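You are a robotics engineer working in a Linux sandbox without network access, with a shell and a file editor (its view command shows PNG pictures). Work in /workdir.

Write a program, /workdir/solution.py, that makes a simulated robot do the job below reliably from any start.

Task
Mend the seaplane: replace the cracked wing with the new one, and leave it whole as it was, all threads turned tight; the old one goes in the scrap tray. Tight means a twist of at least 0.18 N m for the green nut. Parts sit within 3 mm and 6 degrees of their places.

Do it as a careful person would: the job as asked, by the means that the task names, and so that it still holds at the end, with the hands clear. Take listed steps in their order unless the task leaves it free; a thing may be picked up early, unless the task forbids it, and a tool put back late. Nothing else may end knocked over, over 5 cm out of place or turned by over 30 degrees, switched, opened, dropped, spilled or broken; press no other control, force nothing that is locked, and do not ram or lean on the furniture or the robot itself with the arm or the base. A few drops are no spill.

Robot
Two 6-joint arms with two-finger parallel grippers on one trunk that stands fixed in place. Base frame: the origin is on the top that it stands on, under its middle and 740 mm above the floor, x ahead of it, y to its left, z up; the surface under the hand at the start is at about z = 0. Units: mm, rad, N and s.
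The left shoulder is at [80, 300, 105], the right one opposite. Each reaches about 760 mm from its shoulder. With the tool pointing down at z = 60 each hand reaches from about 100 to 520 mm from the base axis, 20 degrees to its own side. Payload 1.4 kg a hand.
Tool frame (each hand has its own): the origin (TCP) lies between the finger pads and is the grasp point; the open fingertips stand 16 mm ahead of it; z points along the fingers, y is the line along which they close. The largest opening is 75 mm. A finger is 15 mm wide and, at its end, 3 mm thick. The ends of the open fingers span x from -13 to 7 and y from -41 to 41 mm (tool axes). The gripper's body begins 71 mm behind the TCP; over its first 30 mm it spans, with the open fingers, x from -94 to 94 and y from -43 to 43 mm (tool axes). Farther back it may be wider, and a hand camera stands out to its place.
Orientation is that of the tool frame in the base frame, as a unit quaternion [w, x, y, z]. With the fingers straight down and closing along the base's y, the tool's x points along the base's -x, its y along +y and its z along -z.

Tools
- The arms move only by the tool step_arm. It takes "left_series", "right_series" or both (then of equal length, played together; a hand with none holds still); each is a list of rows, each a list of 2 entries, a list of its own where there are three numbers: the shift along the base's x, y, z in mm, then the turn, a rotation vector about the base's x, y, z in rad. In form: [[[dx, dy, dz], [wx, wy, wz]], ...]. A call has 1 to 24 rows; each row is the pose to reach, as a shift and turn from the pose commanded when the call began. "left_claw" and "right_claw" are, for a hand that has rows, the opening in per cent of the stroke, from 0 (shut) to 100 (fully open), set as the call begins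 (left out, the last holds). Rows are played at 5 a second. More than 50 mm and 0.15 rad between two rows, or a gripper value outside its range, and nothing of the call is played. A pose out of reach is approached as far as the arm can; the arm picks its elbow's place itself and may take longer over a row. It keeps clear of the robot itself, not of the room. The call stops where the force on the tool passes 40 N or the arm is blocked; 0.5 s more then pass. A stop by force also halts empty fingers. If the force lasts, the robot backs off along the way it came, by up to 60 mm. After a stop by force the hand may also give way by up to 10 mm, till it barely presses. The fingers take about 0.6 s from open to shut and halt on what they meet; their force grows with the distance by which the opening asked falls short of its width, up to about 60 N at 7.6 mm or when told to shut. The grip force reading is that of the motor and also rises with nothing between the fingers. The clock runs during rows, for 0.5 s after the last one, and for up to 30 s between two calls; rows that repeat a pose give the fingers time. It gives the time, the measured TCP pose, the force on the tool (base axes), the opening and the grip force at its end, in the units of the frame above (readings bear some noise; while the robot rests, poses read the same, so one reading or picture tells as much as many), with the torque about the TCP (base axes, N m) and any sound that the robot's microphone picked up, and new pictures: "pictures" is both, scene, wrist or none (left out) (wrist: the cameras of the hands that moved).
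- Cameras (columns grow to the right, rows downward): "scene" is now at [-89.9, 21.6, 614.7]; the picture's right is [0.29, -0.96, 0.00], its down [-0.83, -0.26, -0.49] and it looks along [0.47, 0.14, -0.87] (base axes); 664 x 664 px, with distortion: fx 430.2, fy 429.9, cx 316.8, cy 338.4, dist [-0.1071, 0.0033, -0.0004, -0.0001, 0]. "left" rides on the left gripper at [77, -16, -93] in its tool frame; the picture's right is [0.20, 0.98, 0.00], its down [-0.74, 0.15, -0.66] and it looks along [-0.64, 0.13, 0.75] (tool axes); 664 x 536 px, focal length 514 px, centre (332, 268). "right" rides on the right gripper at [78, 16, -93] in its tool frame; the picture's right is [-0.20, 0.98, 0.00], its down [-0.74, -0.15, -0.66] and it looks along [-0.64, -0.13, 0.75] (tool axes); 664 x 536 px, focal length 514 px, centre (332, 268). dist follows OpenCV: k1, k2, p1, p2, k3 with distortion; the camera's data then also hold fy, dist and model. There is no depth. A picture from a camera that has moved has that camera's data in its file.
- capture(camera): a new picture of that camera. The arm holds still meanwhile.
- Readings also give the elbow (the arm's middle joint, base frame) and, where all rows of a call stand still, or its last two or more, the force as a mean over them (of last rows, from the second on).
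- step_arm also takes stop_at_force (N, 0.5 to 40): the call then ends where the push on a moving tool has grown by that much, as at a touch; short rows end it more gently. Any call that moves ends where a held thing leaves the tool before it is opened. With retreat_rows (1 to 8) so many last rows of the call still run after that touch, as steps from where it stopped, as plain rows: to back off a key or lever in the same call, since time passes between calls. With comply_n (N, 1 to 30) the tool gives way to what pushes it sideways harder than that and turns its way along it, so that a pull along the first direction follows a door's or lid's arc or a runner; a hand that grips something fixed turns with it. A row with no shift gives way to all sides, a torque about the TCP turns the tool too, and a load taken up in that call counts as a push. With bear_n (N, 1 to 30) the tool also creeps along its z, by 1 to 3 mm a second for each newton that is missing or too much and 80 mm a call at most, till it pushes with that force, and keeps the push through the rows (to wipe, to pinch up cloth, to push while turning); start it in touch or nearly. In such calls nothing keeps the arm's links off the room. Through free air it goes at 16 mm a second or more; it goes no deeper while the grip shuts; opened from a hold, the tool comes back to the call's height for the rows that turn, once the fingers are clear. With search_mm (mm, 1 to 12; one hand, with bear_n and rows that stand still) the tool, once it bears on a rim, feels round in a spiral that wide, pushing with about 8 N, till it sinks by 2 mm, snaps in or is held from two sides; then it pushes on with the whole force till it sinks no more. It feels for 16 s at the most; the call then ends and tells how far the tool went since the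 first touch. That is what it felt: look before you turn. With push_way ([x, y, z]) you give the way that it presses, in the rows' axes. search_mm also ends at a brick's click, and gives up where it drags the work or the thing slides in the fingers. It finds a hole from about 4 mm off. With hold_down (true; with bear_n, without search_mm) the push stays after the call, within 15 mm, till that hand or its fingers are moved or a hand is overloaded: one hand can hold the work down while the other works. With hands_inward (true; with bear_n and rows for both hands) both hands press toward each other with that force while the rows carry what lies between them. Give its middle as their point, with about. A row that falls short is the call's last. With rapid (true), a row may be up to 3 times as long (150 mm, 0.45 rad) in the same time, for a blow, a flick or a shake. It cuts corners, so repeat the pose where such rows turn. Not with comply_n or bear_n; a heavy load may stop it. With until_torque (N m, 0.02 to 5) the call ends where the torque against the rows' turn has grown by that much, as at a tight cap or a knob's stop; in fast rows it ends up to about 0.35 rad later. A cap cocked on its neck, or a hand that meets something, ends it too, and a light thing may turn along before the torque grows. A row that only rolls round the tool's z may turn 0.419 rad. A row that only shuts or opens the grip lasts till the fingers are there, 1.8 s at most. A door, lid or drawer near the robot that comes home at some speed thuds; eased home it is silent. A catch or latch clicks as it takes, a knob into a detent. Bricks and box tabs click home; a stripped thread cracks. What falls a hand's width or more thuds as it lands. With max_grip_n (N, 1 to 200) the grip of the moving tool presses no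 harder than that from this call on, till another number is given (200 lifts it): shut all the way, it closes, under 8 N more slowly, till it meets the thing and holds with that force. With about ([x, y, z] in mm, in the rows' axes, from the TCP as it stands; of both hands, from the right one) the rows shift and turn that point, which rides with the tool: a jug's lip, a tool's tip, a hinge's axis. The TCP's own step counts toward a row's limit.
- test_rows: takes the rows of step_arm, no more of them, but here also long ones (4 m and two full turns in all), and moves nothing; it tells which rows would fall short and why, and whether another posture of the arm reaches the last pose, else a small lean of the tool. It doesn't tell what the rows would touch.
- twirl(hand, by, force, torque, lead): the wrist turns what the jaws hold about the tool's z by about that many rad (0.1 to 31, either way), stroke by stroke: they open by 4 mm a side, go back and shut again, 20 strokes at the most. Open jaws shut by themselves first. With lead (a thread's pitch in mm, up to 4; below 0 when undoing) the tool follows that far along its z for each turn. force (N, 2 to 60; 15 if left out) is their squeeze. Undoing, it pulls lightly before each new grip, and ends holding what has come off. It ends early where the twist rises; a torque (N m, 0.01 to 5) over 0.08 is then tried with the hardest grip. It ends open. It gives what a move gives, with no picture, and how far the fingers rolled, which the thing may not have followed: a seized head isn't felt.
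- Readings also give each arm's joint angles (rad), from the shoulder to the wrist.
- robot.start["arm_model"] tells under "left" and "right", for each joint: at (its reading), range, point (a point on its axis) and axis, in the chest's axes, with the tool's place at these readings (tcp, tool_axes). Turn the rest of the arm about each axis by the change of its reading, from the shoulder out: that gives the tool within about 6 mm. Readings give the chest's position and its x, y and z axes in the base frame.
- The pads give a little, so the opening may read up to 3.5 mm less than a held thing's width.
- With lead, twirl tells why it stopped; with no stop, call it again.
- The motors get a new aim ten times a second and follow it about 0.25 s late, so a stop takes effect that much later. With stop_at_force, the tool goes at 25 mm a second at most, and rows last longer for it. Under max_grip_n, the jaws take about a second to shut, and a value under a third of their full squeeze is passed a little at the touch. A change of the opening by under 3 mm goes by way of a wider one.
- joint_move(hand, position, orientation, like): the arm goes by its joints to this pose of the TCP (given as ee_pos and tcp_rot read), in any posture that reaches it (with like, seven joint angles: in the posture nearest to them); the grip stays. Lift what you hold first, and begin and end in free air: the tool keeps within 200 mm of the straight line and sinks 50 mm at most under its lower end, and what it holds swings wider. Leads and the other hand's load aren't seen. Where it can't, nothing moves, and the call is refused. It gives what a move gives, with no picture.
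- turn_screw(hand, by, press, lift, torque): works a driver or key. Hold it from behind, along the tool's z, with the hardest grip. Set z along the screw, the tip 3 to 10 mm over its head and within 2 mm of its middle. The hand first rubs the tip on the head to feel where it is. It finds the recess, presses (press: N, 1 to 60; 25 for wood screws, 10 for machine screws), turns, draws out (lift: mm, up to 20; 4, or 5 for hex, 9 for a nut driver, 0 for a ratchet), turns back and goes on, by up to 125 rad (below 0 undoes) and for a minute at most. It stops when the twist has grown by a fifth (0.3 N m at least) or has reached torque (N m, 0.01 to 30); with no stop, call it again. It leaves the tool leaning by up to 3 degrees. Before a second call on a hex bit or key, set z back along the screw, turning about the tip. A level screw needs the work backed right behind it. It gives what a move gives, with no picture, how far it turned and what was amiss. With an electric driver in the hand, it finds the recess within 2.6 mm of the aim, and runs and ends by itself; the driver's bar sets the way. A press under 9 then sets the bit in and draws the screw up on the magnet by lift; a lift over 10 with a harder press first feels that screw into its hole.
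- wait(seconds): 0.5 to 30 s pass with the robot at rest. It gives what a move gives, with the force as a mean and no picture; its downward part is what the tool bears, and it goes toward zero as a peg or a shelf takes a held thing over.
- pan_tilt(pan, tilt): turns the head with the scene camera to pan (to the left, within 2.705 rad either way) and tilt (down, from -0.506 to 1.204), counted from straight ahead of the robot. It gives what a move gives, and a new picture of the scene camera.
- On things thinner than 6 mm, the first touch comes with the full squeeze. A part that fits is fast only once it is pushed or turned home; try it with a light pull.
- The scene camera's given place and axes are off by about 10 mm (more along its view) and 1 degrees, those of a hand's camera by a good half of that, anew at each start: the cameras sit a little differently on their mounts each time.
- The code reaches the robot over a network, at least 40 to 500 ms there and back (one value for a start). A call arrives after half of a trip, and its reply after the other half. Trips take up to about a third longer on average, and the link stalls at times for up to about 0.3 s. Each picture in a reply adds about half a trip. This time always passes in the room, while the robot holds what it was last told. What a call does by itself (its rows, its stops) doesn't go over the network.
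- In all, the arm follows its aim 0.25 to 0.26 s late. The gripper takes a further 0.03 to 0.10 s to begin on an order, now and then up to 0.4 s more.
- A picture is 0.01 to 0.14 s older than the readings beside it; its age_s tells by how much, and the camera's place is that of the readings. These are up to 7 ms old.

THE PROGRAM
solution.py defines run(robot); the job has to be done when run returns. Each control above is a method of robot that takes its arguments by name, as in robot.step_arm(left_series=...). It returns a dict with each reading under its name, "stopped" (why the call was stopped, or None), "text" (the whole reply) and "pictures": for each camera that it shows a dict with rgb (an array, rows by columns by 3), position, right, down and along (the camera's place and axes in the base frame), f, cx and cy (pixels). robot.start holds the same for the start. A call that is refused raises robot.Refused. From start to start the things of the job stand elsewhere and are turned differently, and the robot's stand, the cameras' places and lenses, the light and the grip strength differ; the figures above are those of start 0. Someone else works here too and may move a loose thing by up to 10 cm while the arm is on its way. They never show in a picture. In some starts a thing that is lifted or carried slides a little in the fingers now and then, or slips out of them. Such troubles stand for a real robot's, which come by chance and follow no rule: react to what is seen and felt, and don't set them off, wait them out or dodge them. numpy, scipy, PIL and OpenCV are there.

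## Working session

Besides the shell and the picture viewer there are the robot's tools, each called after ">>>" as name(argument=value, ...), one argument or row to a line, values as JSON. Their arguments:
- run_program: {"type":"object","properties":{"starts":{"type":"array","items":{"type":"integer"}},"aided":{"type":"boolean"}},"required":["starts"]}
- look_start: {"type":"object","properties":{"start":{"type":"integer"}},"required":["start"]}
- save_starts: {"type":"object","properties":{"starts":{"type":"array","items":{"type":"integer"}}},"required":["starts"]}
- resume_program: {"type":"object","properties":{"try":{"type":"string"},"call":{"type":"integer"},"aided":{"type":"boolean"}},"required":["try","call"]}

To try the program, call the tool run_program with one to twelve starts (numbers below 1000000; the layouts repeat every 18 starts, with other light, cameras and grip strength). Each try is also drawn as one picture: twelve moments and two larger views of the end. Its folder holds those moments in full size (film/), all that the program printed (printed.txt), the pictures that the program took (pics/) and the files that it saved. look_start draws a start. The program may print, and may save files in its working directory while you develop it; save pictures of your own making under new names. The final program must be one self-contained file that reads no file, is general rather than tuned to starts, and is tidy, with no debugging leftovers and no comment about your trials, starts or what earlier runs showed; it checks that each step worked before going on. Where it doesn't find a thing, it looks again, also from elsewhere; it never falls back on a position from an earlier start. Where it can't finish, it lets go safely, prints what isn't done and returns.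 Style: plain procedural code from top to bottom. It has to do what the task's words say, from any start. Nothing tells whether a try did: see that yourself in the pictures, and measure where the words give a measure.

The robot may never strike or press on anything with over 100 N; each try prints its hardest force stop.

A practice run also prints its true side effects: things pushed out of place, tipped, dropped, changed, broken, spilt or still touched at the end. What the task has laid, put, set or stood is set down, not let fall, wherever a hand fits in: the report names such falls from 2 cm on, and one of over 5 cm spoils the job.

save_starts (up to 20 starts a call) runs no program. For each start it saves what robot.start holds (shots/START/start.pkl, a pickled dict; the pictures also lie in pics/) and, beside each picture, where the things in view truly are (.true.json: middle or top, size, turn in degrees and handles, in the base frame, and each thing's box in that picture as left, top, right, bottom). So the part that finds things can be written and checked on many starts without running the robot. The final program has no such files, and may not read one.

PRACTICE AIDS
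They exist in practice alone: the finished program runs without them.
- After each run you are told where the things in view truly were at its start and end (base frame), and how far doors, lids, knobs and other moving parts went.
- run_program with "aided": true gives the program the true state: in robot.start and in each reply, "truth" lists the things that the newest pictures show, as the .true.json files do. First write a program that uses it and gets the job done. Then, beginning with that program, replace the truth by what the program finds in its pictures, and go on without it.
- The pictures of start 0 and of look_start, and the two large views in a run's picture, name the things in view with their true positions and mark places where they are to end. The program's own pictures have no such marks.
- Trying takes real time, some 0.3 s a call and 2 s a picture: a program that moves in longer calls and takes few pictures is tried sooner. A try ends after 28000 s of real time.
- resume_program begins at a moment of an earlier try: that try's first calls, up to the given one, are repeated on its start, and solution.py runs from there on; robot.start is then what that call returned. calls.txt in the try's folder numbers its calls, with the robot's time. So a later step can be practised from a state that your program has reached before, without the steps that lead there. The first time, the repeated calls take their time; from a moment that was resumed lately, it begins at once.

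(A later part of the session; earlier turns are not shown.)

View /tmp/m.png

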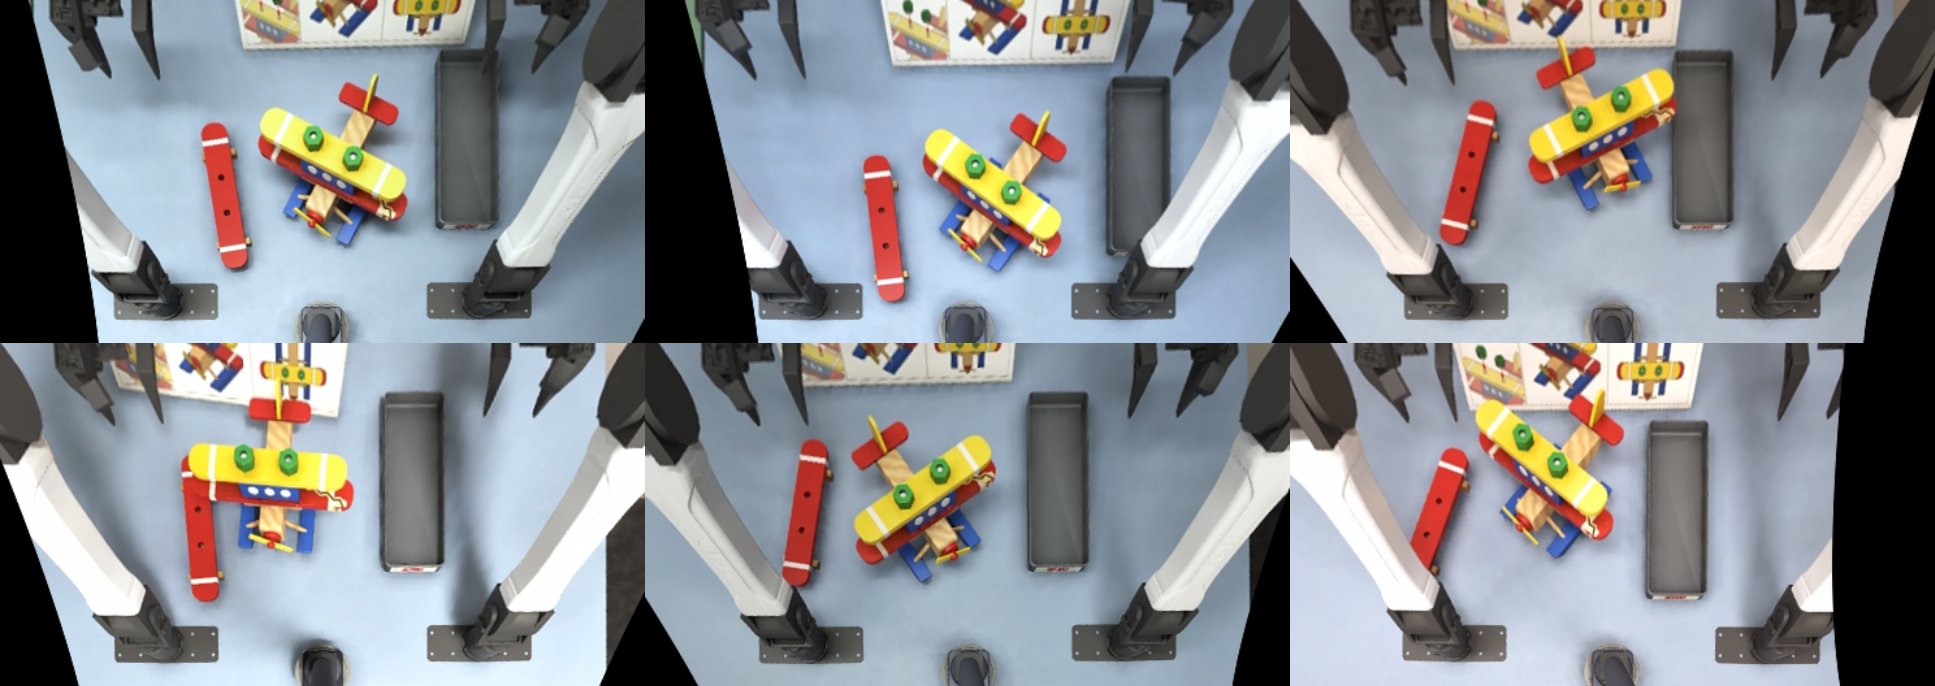

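```bash
cd /workdir; ls -la . src dev runs; cat src/10_head.py src/20_shapes.py
```

```text
.:
total 44
drwxr-xr-x  8 agent agent 4096 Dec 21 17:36 .
drwxr-xr-x 22 root  root  4096 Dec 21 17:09 ..
drwxr-xr-x  2 agent agent 4096 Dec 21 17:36 dev
drwxr-xr-x  2 agent agent 4096 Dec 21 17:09 pics
drwxr-xr-x  8 agent agent 4096 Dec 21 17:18 runs
drwxr-xr-x 60 agent agent 4096 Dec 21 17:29 shots
-rw-r--r--  1 agent agent  896 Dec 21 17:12 show_starts.py
-rw-r--r--  1 agent agent 4876 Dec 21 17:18 solution.py
drwxr-xr-x  2 agent agent 4096 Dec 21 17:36 src
drwxr-xr-x  3 agent agent 4096 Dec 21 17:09 start0

dev:
total 1052
drwxr-xr-x 2 agent agent   4096 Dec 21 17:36 .
drwxr-xr-x 8 agent agent   4096 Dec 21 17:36 ..
-rw-r--r-- 1 agent agent   2098 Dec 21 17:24 ba.py
-rw-r--r-- 1 agent agent   1762 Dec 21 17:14 base0.py
-rw-r--r-- 1 agent agent 954784 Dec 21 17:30 cal.pkl
-rw-r--r-- 1 agent agent   2474 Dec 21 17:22 data.py
-rw-r--r-- 1 agent agent   1574 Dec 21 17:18 kin.py
-rw-r--r-- 1 agent agent   1806 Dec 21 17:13 kin0.py
-rw-r--r-- 1 agent agent    377 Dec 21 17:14 kin1.py
-rw-r--r-- 1 agent agent   1007 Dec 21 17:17 kin2.py
-rw-r--r-- 1 agent agent    779 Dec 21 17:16 mont.py
-rw-r--r-- 1 agent agent  19510 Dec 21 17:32 mounts.pkl
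-rw-r--r-- 1 agent agent   2120 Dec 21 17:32 par.json
-rw-r--r-- 1 agent agent   3130 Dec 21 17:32 shapes.py
-rw-r--r-- 1 agent agent    684 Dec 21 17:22 t1.py
-rw-r--r-- 1 agent agent    725 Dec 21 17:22 t2.py
-rw-r--r-- 1 agent agent   1599 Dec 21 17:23 t3.py
-rw-r--r-- 1 agent agent   1067 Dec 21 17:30 t4.py
-rw-r--r-- 1 agent agent    882 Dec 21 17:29 t5.py
-rw-r--r-- 1 agent agent   1942 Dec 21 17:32 t6.py
-rw-r--r-- 1 agent agent   1895 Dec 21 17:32 t7.py
-rw-r--r-- 1 agent agent    337 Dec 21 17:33 t7lib.py
-rw-r--r-- 1 agent agent   1730 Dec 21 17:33 t8.py
-rw-r--r-- 1 agent agent   1324 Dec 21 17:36 t9.py
-rw-r--r-- 1 agent agent   7434 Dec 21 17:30 vis.py

runs:
total 32
drwxr-xr-x 8 agent agent 4096 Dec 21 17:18 .
drwxr-xr-x 8 agent agent 4096 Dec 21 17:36 ..
drwxr-xr-x 4 agent agent 4096 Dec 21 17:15 002_start0
drwxr-xr-x 4 agent agent 4096 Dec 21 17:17 003_start1
drwxr-xr-x 4 agent agent 4096 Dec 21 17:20 004_start0
drwxr-xr-x 4 agent agent 4096 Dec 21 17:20 004_start1
drwxr-xr-x 4 agent agent 4096 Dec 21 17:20 004_start17
drwxr-xr-x 4 agent agent 4096 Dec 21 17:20 004_start8

src:
total 32
drwxr-xr-x 2 agent agent  4096 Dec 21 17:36 .
drwxr-xr-x 8 agent agent  4096 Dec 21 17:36 ..
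-rw-r--r-- 1 agent agent  2395 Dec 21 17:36 10_head.py
-rw-r--r-- 1 agent agent  6735 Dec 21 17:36 20_shapes.py
-rw-r--r-- 1 agent agent 10591 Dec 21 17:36 30_vision.py
"""Mend the seaplane: take it apart, swap the cracked wing for the new one, build it up again.

All lengths are in mm. A pose is a 4 x 4 matrix. The plane's frame lies on the table under the
middle of the wings: x along the wings, y toward the tail, z up.
"""
from types import SimpleNamespace

import cv2
import numpy as np
from scipy.optimize import least_squares
from scipy.spatial import ConvexHull
from scipy.spatial.transform import Rotation

HANDS = ('left', 'right')
SIDE = {'left': 1.0, 'right': -1.0}
DEG = np.pi / 180

job = SimpleNamespace()


class Stuck(Exception):
    """A step that could not be done."""


# ---------------------------------------------------------------- poses

def rx(a):
    return np.array([[1, 0, 0], [0, np.cos(a), -np.sin(a)], [0, np.sin(a), np.cos(a)]])


def ry(a):
    return np.array([[np.cos(a), 0, np.sin(a)], [0, 1, 0], [-np.sin(a), 0, np.cos(a)]])


def rz(a):
    return np.array([[np.cos(a), -np.sin(a), 0], [np.sin(a), np.cos(a), 0], [0, 0, 1]])


def frame(R=np.eye(3), p=(0, 0, 0)):
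    T = np.eye(4)
    T[:3, :3], T[:3, 3] = R, p
    return T


def at(x=0.0, y=0.0, z=0.0, yaw=0.0):
    return frame(rz(yaw), (x, y, z))


def inv(T):
    return frame(T[:3, :3].T, -T[:3, :3].T @ T[:3, 3])


def apply(T, points):
    return np.asarray(points, float) @ T[:3, :3].T + T[:3, 3]


def turn(vector):
    return cv2.Rodrigues(np.array(vector, float))[0]


def turn_of(R):
    return Rotation.from_matrix(R).as_rotvec()


def twist(v):
    return frame(turn(v[3:]), v[:3])


def untwist(T):
    return np.r_[T[:3, 3], turn_of(T[:3, :3])]


def blend(A, B, t):
    """The pose at the fraction t of the straight way from A to B."""
    R = turn(t * turn_of(B[:3, :3] @ A[:3, :3].T)) @ A[:3, :3]
    return frame(R, A[:3, 3] + t * (B[:3, 3] - A[:3, 3]))


def gap(A, B):
    """Distance and angle between two poses."""
    v = untwist(inv(A) @ B)
    return np.linalg.norm(v[:3]), np.linalg.norm(v[3:])


def yaw_of(T):
    return np.arctan2(T[1, 0], T[0, 0])


def tilt_of(T):
    return np.arccos(min(1.0, abs(T[2, 2])))


def level(T, z):
    return at(T[0, 3], T[1, 3], z, yaw_of(T))


def wrap(angle, period=2 * np.pi):
    return (angle + period / 2) % period - period / 2


def unit(v):
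    return v / np.maximum(np.linalg.norm(v, axis=-1, keepdims=True), 1e-9)


def ramp(x, zero, one):
    return np.clip((x - zero) / (one - zero), 0, 1)


# ---------------------------------------------------------------- shapes of the things

RED, YELLOW, GREEN, BLUE, WOOD, DARK, GREY, FACE = range(8)
STUD_X, STUD_TOP = 33.0, 140.0


def ring(radius, corners, x=0.0, y=0.0, start=0.0):
    a = start + np.arange(corners) * 2 * np.pi / corners
    return np.c_[x + radius * np.cos(a), y + radius * np.sin(a)]


def rounded(length, width, radius, y=0.0):
    return np.array([[sx * (length / 2 - radius) + radius * np.cos(a),
                      y + sy * (width / 2 - radius) + radius * np.sin(a)]
                     for k, (sx, sy) in enumerate([(1, 1), (-1, 1), (-1, -1), (1, -1)])
                     for a in (k + np.linspace(0, 1, 5)) * np.pi / 2])


def rectangle(x0, x1, y0, y1):
    return np.array([[x0, y0], [x1, y0], [x1, y1], [x0, y1]], float)


def prism(outline, z0, z1):
    return [[x, y, z] for z in (z0, z1) for x, y in outline]


def slab(profile, x0, x1):
    return [[x, y, z] for x in (x0, x1) for y, z in profile]


def edge_rows(a, b, step, first, second, outward):
    count = max(1, round(np.linalg.norm(b - a) / step))
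    return [np.r_[a + (b - a) * (k + 0.5) / count, unit(b - a), first, second, outward] for k in range(count)]


def solid(corners, paint, bevel=0.0, step=4.0):
    """A convex piece, grown by its bevel, with points along its edges."""
    corners = np.array(corners, float)
    hull = ConvexHull(corners)
    normals, rows = hull.equations[:, :3], []
    for a, (triangle, neighbours) in enumerate(zip(hull.simplices, hull.neighbors)):
        for k, b in enumerate(neighbours):
            if b > a and normals[a] @ normals[b] < 0.9999:
                rows += edge_rows(*corners[np.delete(triangle, k)], step,
                                  normals[a], normals[b], normals[a] + normals[b])
    rows = np.array(rows)
    if bevel > 1:
        normals = np.vstack([normals, unit(rows[:, 12:15])])
    normals = np.unique(normals.round(4), axis=0)
    planes = np.c_[normals, -(corners @ normals.T).max(0) - bevel]
    return dict(rows=rows, planes=planes, paint=paint, bevel=bevel)


def mark(points, paint, normal, outward=None):
    """A line on a face where its paint ends; without `outward`, a closed loop round a spot."""
    points, normal, rows = np.array(points, float), np.array(normal, float), []
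    for k in range(len(points) if outward is None else len(points) - 1):
        a, b = points[k], points[(k + 1) % len(points)]
        rows += edge_rows(a, b, 4.0, normal, -normal,
                          unit(points.mean(0) - (a + b) / 2) if outward is None else outward)
    return dict(rows=np.array(rows), planes=None, paint=paint, bevel=0.0)


def model(pieces, tops=(), boxes=()):
    """Pieces serve the edge fit, tops (paint, height, outline) the search, boxes the planning."""
    r = np.vstack([np.c_[p['rows'], np.tile([p['paint'], p['bevel'], p['planes'] is None], (len(p['rows']), 1))]
                   for p in pieces])
    return dict(solids=[p for p in pieces if p['planes'] is not None], tops=tops, boxes=np.array(boxes, float),
                points=r[:, 0:3], tangent=r[:, 3:6], first=r[:, 6:9], second=r[:, 9:12], outward=r[:, 12:15],
                paint=r[:, 15].astype(int), bevel=r[:, 16], flat=r[:, 17] > 0)


def hole_marks(z, places=(-STUD_X, STUD_X)):
    return [mark(prism(ring(5.2, 12, x), z, z)[:12], FACE, (0, 0, 1)) for x in places]


def wing_model(length, paint):
    pieces = [solid(prism(rounded(length - 1.4, 46.45, 19.2), -4.3, 4.3), paint, 0.7)] + hole_marks(5)
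    for side in (-1, 1):
        for x, way in ((length / 2 - 40.5, 1), (length / 2 - 31.4, -1)):
            pieces.append(mark([[side * x, -22, 5], [side * x, 22, 5]], paint, (0, 0, 1), (side * way, 0, 0)))
    return model(pieces, [(paint, 4, rounded(length, 48, 20))], [(-length / 2, length / 2, -24, 24, -5, 5)])


def cabin_model():
    pieces = [solid(prism(rectangle(-45.1, 45.1, -18.85, 18.85), -15.85, 15.85), BLUE, 2.15, 3.0)] + hole_marks(18)
    pieces += [mark([[x, -21.25, z] for x, z in ring(8.5, 12, middle)], BLUE, (0, -1, 0)) for middle in (-26, 0, 26)]
    return model(pieces, [(BLUE, 10, rectangle(-47, 47, -21, 21))], [(-47, 47, -21, 21, -18, 18)])


def nut_model():
    pieces = [solid(prism(ring(14.85, 6, start=30 * DEG), -7.45, 7.45), GREEN, 0.4, 2.5)] + hole_marks(8, [0])
    return model(pieces, [(GREEN, 3, ring(15, 12))], [(-14, 14, -14, 14, -8, 8)])


def body_model():
    pieces = [solid(prism(rounded(102, 30.3, 8.3, 134), 73.3, 77.3), RED, 0.7),
              solid(slab([[-61.6, 37], [-61.6, 69], [145, 69], [145, 58.5], [39.5, 37]], -16.65, 16.65), WOOD, 3.2, 6.0),
              solid(slab([[117.2, 79], [134.2, 114], [145, 115.6], [150.4, 111.3], [149, 79]], -1.9, 1.9), YELLOW, 1.0),
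              solid([[x, y, z] for y in (-72, -65) for x, z in ring(14.8, 12, 0, 53.2)], RED, 1.0),
              solid(prism(rectangle(-48, 48, -22, 22), 64, 72), WOOD)]
    tops = [(RED, 77, rounded(104, 32, 9, 134)), (WOOD, 70, rectangle(-20, 20, -65, 118))]
    for side in (-1, 1):
        pieces.append(solid(slab([[-67.85, 16.9], [94.25, 16.9], [73.9, 1.9], [-49.8, 1.9], [-67.85, 16.2]],
                                 side * 45.15, side * 67.05), BLUE, 1.9, 5.0))
        tops.append((BLUE, 17, rectangle(side * 43, side * 69, -70, 96)))
    boxes = [(-69, 69, -70, 96, 0, 19), (-50, 50, -34, 70, 0, 50), (-20, 20, -65, 150, 30, 72),
             (-50, 50, -24, 24, 60, 72), (-52, 52, 118, 150, 70, 78), (-3, 3, 116, 152, 78, 118),
             (-40, 40, -86, -65, 30, 76), (-37, -29, -4, 4, 72, STUD_TOP), (29, 37, -4, 4, 72, STUD_TOP)]
    return model(pieces, tops, boxes)


def finger_model(side):
    """One finger in the tool frame, its pad at y = 0."""
    cuts = [[[5.9, 0, 16], [5.89, 2.76, 16], [-4.76, 0, 15.9], [-3.76, 1.5, 15.9]],
            [[5.9, 0, -11], [5.89, 7.57, -11], [-14.9, 0, 5.54], [-13.9, 1.5, 5.54]],
            [[5.9, 2.35, -50], [5.89, 23.85, -50], [-65.5, 3.27, -50], [-64.5, 4.77, -50]]]
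    cuts = np.array(cuts) * [1, side, 1]
    finger = model([solid(np.vstack(cuts[k:k + 2]), DARK, step=2.0) for k in (0, 1)])
    finger['first'][finger['points'][:, 2] < -44] = 0
    return finger


BODY, CABIN, NUT = body_model(), cabin_model(), nut_model()
RED_WING, YELLOW_WING = wing_model(270, RED), wing_model(240, YELLOW)
FINGERS = {side: finger_model(side) for side in (-1, 1)}

# Each part's shape and its place in the plane's frame.
PARTS = {'body': (BODY, at()),
         'cracked wing': (RED_WING, at(z=77)),
         'new wing': (RED_WING, at(z=77)),
         'cabin': (CABIN, at(z=100)),
         'yellow wing': (YELLOW_WING, at(z=123)),
         'first nut': (NUT, at(-STUD_X, 0, 136)),
         'second nut': (NUT, at(STUD_X, 0, 136))}
```

```bash
cd /workdir; cat src/30_vision.py; cat dev/kin.py dev/base0.py
```

```text
# ---------------------------------------------------------------- pictures

def make_view(picture):
    """A picture with its lens and, for each paint, how much each pixel looks like it."""
    rgb = np.asarray(picture['rgb'], np.float32) / 255
    hue, sat, val = cv2.split(cv2.cvtColor(cv2.GaussianBlur(rgb, (0, 0), 0.6), cv2.COLOR_RGB2HSV))
    hue = (hue + 60) % 360 - 60
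    lit = ramp(val, 0.07, 0.14)
    greenish = ramp(hue - 11 * ramp(val, 0.4, 0.75), 51, 56)
    paint = {RED: ramp(hue, -25, -14) * ramp(hue, 22, 17) * ramp(sat, 0.45, 0.58) * lit,
             YELLOW: ramp(hue, 36, 41) * (1 - greenish) * ramp(sat, 0.42, 0.54) * ramp(val, 0.2, 0.3),
             GREEN: greenish * ramp(hue, 150, 135) * ramp(sat, 0.28, 0.38) * lit,
             BLUE: ramp(hue, 208, 215) * ramp(hue, 262, 245) * ramp(sat, 0.29, 0.38) * lit,
             WOOD: ramp(hue, 16, 21) * ramp(hue, 44, 40) * ramp(sat, 0.28, 0.35) * ramp(sat, 0.8, 0.7)
             * ramp(val, 0.18, 0.26),
             DARK: ramp(val, 0.42, 0.30) * ramp(sat * val, 0.16, 0.10)}
    u, _, vt = np.linalg.svd(np.array([picture['right'], picture['down'], picture['along']], float).T)
    return dict(rgb=rgb, paint=paint, pose=frame(u @ vt, picture['position']), fingers=[],
                focal=np.array([picture['f'], picture.get('fy', picture['f'])]),
                centre=np.array([picture['cx'], picture['cy']]) - 0.5,
                lens=np.array(picture.get('dist', np.zeros(5)), float))


def project(view, points):
    """Pixels of points that are given in the camera's frame."""
    xy = points[..., :2] / np.maximum(points[..., 2:], 5)
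    k1, k2, p1, p2, k3 = view['lens']
    if k1:
        x, y = xy[..., 0], xy[..., 1]
        r = np.minimum(x * x + y * y, 2.5)
        g = 1 + r * (k1 + r * (k2 + r * k3))
        xy = np.stack([x * g + 2 * p1 * x * y + p2 * (r + 2 * x * x),
                       y * g + p1 * (r + 2 * y * y) + 2 * p2 * x * y], -1)
    return xy * view['focal'] + view['centre']


def cast(things, rays):
    """Depth and paint of the first solid on each ray; things are (model, pose in the camera's frame)."""
    depth, paint = np.full(len(rays), np.inf), np.full(len(rays), -1)
    for shape, T in things:
        ways, eye = rays @ T[:3, :3], inv(T)[:3, 3]
        for piece in shape['solids']:
            slope = ways @ piece['planes'][:, :3].T
            slope[np.abs(slope) < 1e-9] = 1e-9
            t = -(piece['planes'][:, :3] @ eye + piece['planes'][:, 3]) / slope
            enter, leave = np.where(slope < 0, t, 0).max(1), np.where(slope > 0, t, np.inf).min(1)
            hit = (enter < leave) & (enter < depth)
            depth[hit], paint[hit] = enter[hit], piece['paint']
    return depth, paint


def outline(view, shape, T, things):
    """The edge points of a shape at T that should show: in its frame, as pixels, their normals, paints."""
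    sight = unit(shape['points'] - inv(T)[:3, 3])
    a, b = (shape['first'] * sight).sum(1), (shape['second'] * sight).sum(1)
    k = np.nonzero(np.where(shape['flat'], a < -0.2, a * b < 0))[0]
    out = unit(np.cross(sight[k], shape['tangent'][k]))
    out *= np.sign((out * shape['outward'][k]).sum(1))[:, None]
    points = shape['points'][k] + out * shape['bevel'][k, None]
    seen, out = apply(T, points), out @ T[:3, :3].T
    pixels = project(view, seen)
    ok = ((seen[:, 2] > 20) & (pixels > 4).all(1) & (pixels < np.array(view['rgb'].shape[1::-1]) - 5).all(1)
          & (np.abs(seen[:, :2]).max(1) < 1.1 * seen[:, 2]))
    k, points, seen, out, pixels = k[ok], points[ok], seen[ok], out[ok], pixels[ok]
    run = unit(project(view, seen + 0.5 * shape['tangent'][k] @ T[:3, :3].T) - pixels)
    normals = np.c_[run[:, 1], -run[:, 0]]
    normals *= np.sign((normals * (project(view, seen + 0.5 * out) - pixels)).sum(1))[:, None]
    aside = out * (2.2 * seen[:, 2:] / view['focal'][0])
    depth, paint = cast(things, unit(np.vstack([seen - aside, seen + aside])))
    depth, paint = depth.reshape(2, -1) - np.linalg.norm(seen, axis=1), paint.reshape(2, -1)
    own, slack = shape['paint'][k], 3 + 4 * np.linalg.norm(aside, axis=1)
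    ok = np.where(shape['flat'][k], (np.abs(depth) < slack).all(0),
                  (paint[0] == own) & (paint[1] != own) & (depth[0] > -12 - slack) & (depth[1] > -slack))
    return points[ok], pixels[ok], normals[ok], own[ok]


def profiles(image, pixels, normals, steps):
    q = (pixels[:, None] + normals[:, None] * steps[..., None]).astype(np.float32)
    return cv2.remap(image, q[..., 0], q[..., 1], cv2.INTER_LINEAR, borderMode=cv2.BORDER_REPLICATE)


def find_edges(view, pixels, normals, paints, reach):
    """Where along each normal the paint ends, to a fraction of a pixel, and whether it clearly does."""
    steps = np.arange(-reach - 3.0, reach + 4)[None]
    inside = np.zeros((len(pixels), steps.size))
    for paint in np.unique(paints):
        k = paints == paint
        if paint in view['paint']:
            inside[k] = profiles(view['paint'][paint], pixels[k], normals[k], steps)
        else:
            bright = profiles(view['rgb'], pixels[k], normals[k], steps).max(2)
            bright = ramp(bright / np.maximum(np.percentile(bright, 80, axis=1)[:, None], 0.05), 0.6, 0.9)
            inside[k] = bright if paint == FACE else 1 - bright
    n = 2 * reach + 1
    score = sum(inside[:, i:n + i] - inside[:, i + 4:n + i + 4] for i in range(3)) / 3
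    best = (score - 0.25 * np.abs(steps[:, 3:-3]) / reach).argmax(1)
    offset = best - float(reach)
    for _ in range(2):
        colour = profiles(view['rgb'], pixels, normals, offset[:, None] + np.arange(-3, 3.1, 0.5))
        beyond = colour[:, -3:].mean(1)
        step = colour[:, :3].mean(1) - beyond
        share = ((colour[:, 2:-2] - beyond[:, None]) * step[:, None]).sum(2)
        offset += 0.5 * np.clip(share / np.maximum((step * step).sum(1), 1e-4)[:, None], 0, 1).sum(1) - 2.25
    ok = ((score[np.arange(len(best)), best] > 0.5) & (np.linalg.norm(step, axis=1) > 0.08)
          & (np.abs(offset - best + reach) < 2.2))
    return pixels + normals * offset[:, None], ok


def fit(view, group, guess, spread, others=(), reach=12, prior=None):
    """Fit a rigid group of (model, place in the group) to the picture's edges.

    `spread` is how far (mm and rad, in the group's axes) it may lie from `prior`, by default the guess.
    `others` are (model, pose) that may hide it. Gives the pose, the number of edge points
    that agree, their share of those that should show, and the pose's uncertainty.
    """
    camera = inv(view['pose'])
    T, T0 = camera @ guess, camera @ (guess if prior is None else prior)
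    fixed = [(shape, camera @ X) for shape, X in others] + view['fingers']
    stiff = np.diag(1 / np.array(spread, float) ** 2)
    reaches = [int(reach)]
    while reaches[-1] > 3:
        reaches.append(max(3, int(reaches[-1] * 0.65)))
    for width in [reaches[0]] + reaches + [3]:
        things = [(shape, T @ X) for shape, X in group] + fixed
        found = [outline(view, shape, T @ X, things) for shape, X in group]
        points = np.vstack([apply(X, f[0]) for f, (_, X) in zip(found, group)])
        pixels, normals, paints = (np.concatenate([f[i] for f in found]) for i in (1, 2, 3))
        expected = len(points)
        if expected < 8:
            return SimpleNamespace(pose=guess, count=0, share=0.0, expected=expected, doubt=np.array(spread))
        pixels, ok = find_edges(view, pixels, normals, paints, width)
        points, pixels, normals = points[ok], pixels[ok], normals[ok]
        scale = max(0.7, width / 4)
        for _ in range(4):
            seen = apply(T, points)
            here = project(view, seen)
            miss = ((here - pixels) * normals).sum(1)
            slope = np.stack([((project(view, seen + 0.01 * axis) - here) * normals).sum(1) * 100
                              for axis in T[:3, :3].T], 1)
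            J = np.c_[slope, np.cross(points, slope)]
            weight = 1 / (1 + (miss / scale) ** 2) / (2.2 * scale) ** 2
            H = J.T @ (J * weight[:, None]) + stiff
            T = T @ twist(-np.linalg.solve(H, J.T @ (weight * miss) + stiff @ untwist(inv(T0) @ T)))
    count = int((np.abs(miss) < 1.3).sum())
    return SimpleNamespace(pose=view['pose'] @ T, count=count, share=count / expected, expected=expected,
                           doubt=np.sqrt(np.diag(np.linalg.inv(H))))


CELL = 2.5
AREA = (-20.0, 640.0, -620.0, 620.0)


def from_above(view, image, z, outside=0.0):
    """An image laid onto the level z, in cells of the table's area (rows along y, columns along x)."""
    x, y = np.meshgrid(np.arange(AREA[0], AREA[1], CELL), np.arange(AREA[2], AREA[3], CELL))
    seen = apply(inv(view['pose']), np.stack([x, y, np.full(x.shape, z)], -1))
    pixels = project(view, seen).astype(np.float32)
    pixels[(seen[..., 2] < 20) | (np.abs(seen[..., :2]).max(-1) > 1.2 * seen[..., 2])] = -10
    return cv2.remap(image.astype(np.float32), pixels[..., 0], pixels[..., 1], cv2.INTER_LINEAR,
                     borderValue=outside)


def stencil(polygon, yaw, size):
    """A polygon as a filter: +1 in all on its inside, -1 in all on a band round it."""
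    inside = np.zeros((2 * size + 1, 2 * size + 1), np.uint8)
    cv2.fillPoly(inside, [np.round((polygon @ rz(yaw)[:2, :2].T / CELL + size) * 16).astype(np.int32)], 1, shift=4)
    band = cv2.dilate(inside, np.ones((9, 9), np.uint8)) - cv2.dilate(inside, np.ones((5, 5), np.uint8))
    return (inside / inside.sum() - 0.7 * band / band.sum()).astype(np.float32)


def search(view, tops, z, yaws, near=None, within=150.0, count=4):
    """The level poses at the height z where the painted tops show best, as (score, pose)."""
    layers = [from_above(view, view['paint'][paint], z + height) for paint, height, _ in tops]
    size = int(max(np.linalg.norm(polygon, axis=1).max() for _, _, polygon in tops) / CELL) + 6
    scores = np.array([sum(cv2.filter2D(layer, -1, stencil(top[2], yaw, size), borderType=cv2.BORDER_CONSTANT)
                           for layer, top in zip(layers, tops)) for yaw in yaws]) / len(tops)
    best, which = scores.max(0), scores.argmax(0)
    x, y = np.meshgrid(np.arange(AREA[0], AREA[1], CELL), np.arange(AREA[2], AREA[3], CELL))
    if near is not None:
        best[np.hypot(x - near[0], y - near[1]) > within] = -1
    found = []
    for _ in range(count):
        k = np.unravel_index(best.argmax(), best.shape)
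        if best[k] > 0.2:
            found.append((float(best[k]), at(x[k], y[k], z, yaws[which[k]])))
        best[np.hypot(x - x[k], y - y[k]) < 25] = -1
    return found


import numpy as np
from scipy.spatial.transform import Rotation as Rot
SIDE={'left':1.0,'right':-1.0}
FLIP=np.diag([-1.,1,-1])
def rx(a): c,s=np.cos(a),np.sin(a); return np.array([[1,0,0],[0,c,-s],[0,s,c]])
def ry(a): c,s=np.cos(a),np.sin(a); return np.array([[c,0,s],[0,1,0],[-s,0,c]])
def rz(a): c,s=np.cos(a),np.sin(a); return np.array([[c,-s,0],[s,c,0],[0,0,1]])
LO=np.radians([-140,-88,-88,-176,-88,-118]);HI=np.radians([140,118,85,-2,88,118])
def chain(h,a):
    R1=rz(a[0]);p0=np.array([60,300*SIDE[h],0.])
    p2=p0+R1@[20,0,105];R2=R1@ry(a[1])
    p3=p2+R2@[0,0,264.03];R3=R2@ry(a[2])
    p4=p3+R3@[245,0,60];R4=R3@ry(a[3])
    p5=p4+R4@[0,0,-74];R5=R4@rx(a[4]);R6=R5@rz(a[5])@FLIP
    return [p0,p2,p3,p4,p5,p5],[R1[:,2],R1[:,1],R1[:,1],R1[:,1],R4[:,0],R5[:,2]],p5+R6@[44,0,166.3],R6
def fk(h,a): return chain(h,a)[2:]
def ik(h,p,R):
    w=p-R@[44,0,166.3]-[60,300*SIDE[h],0]
    a1=np.arctan2(w[1],w[0])
    M=rz(-a1)@R@FLIP
    a5=np.arcsin(-M[1,2]);phi=np.arctan2(M[0,2],M[2,2]);a6=np.arctan2(M[1,0],M[1,1])
    x=np.hypot(w[0],w[1])-20+74*np.sin(phi);z=w[2]-105+74*np.cos(phi)
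    l1,l2=264.03,np.hypot(245,60);d=np.hypot(x,z)
    if d>l1+l2-1: return None
    a2=np.arctan2(x,z)-np.arccos((l1*l1+d*d-l2*l2)/(2*l1*d))
    a3=np.pi-np.arccos((l1*l1+l2*l2-d*d)/(2*l1*l2))-np.arctan2(245,60)
    return np.array([a1,a2,a3,phi-a2-a3,a5,a6])
def margin(h,p,R):
    a=ik(h,p,R)
    return -1 if a is None else np.degrees(min((a-LO).min(),(HI-a).min()))
def from_q(h,q):
    s=SIDE[h];return np.array([-s*q[0],q[1],q[3]-np.pi/2,q[4]-np.pi/2,s*(q[5]-np.pi/2),s*q[6]])
import numpy as np, pickle, cv2, time, os
from scipy.spatial.transform import Rotation as Rot
np.set_printoptions(precision=2,suppress=True,linewidth=160)
LOG=[]
S={}
def call(robot,name,show=False,**kw):
    r=getattr(robot,name)(**kw)
    LOG.append((name,kw,{k:v for k,v in r.items() if k!='pictures'},{c:{a:b for a,b in p.items() if a!='rgb'} for c,p in r.get('pictures',{}).items()}))
    for c,p in r.get('pictures',{}).items():
        cv2.imwrite(f'im{len(LOG)-1:03d}_{c}.png',p['rgb'][:,:,::-1])
    S.update({k:v for k,v in r.items()})
    if show: print(len(LOG)-1,name,'->',r['text'])
    pickle.dump(LOG,open('log.pkl','wb'))
    return r
def pose(h):
    q=S[h+'_tcp_rot']
    return np.array(S[h+'_ee_pos'],float),Rot.from_quat([q[1],q[2],q[3],q[0]]).as_matrix()
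def down(yaw,lean=0,az=None):
    az=yaw if az is None else az
    ax=np.array([np.sin(np.radians(az)),-np.cos(np.radians(az)),0])
    return Rot.from_rotvec(ax*np.radians(lean)).as_matrix()@Rot.from_euler('z',np.radians(yaw)).as_matrix()@np.diag([-1.,1,-1])
def shift(robot,h,d,w=(0,0,0),step=30,hold=0,show=False,**kw):
    d=np.array(d,float);w=np.array(w,float)
    n=int(max(1,np.ceil(np.linalg.norm(d)/step),np.ceil(np.linalg.norm(w)/0.13)))
    rows=[[list(map(float,d*(i+1)/n)),list(map(float,w*(i+1)/n))] for i in range(n)]
    rows+=[rows[-1]]*hold
    return call(robot,'step_arm',show=show,**{h+'_series':rows},**kw)
def goto(robot,h,p,R,**kw):
    p0,R0=pose(h)
    r=shift(robot,h,np.array(p)-p0,Rot.from_matrix(R@R0.T).as_rotvec(),**kw)
    p1,R1=pose(h)
    print(len(LOG)-1,h,'err',p1-p,np.degrees(Rot.from_matrix(R1@R.T).as_rotvec()),'F',S[h+'_force'],r['stopped'])
    return r
def thing(robot,name):
    return [t for t in robot.start['truth'] if t['name']==name]
```

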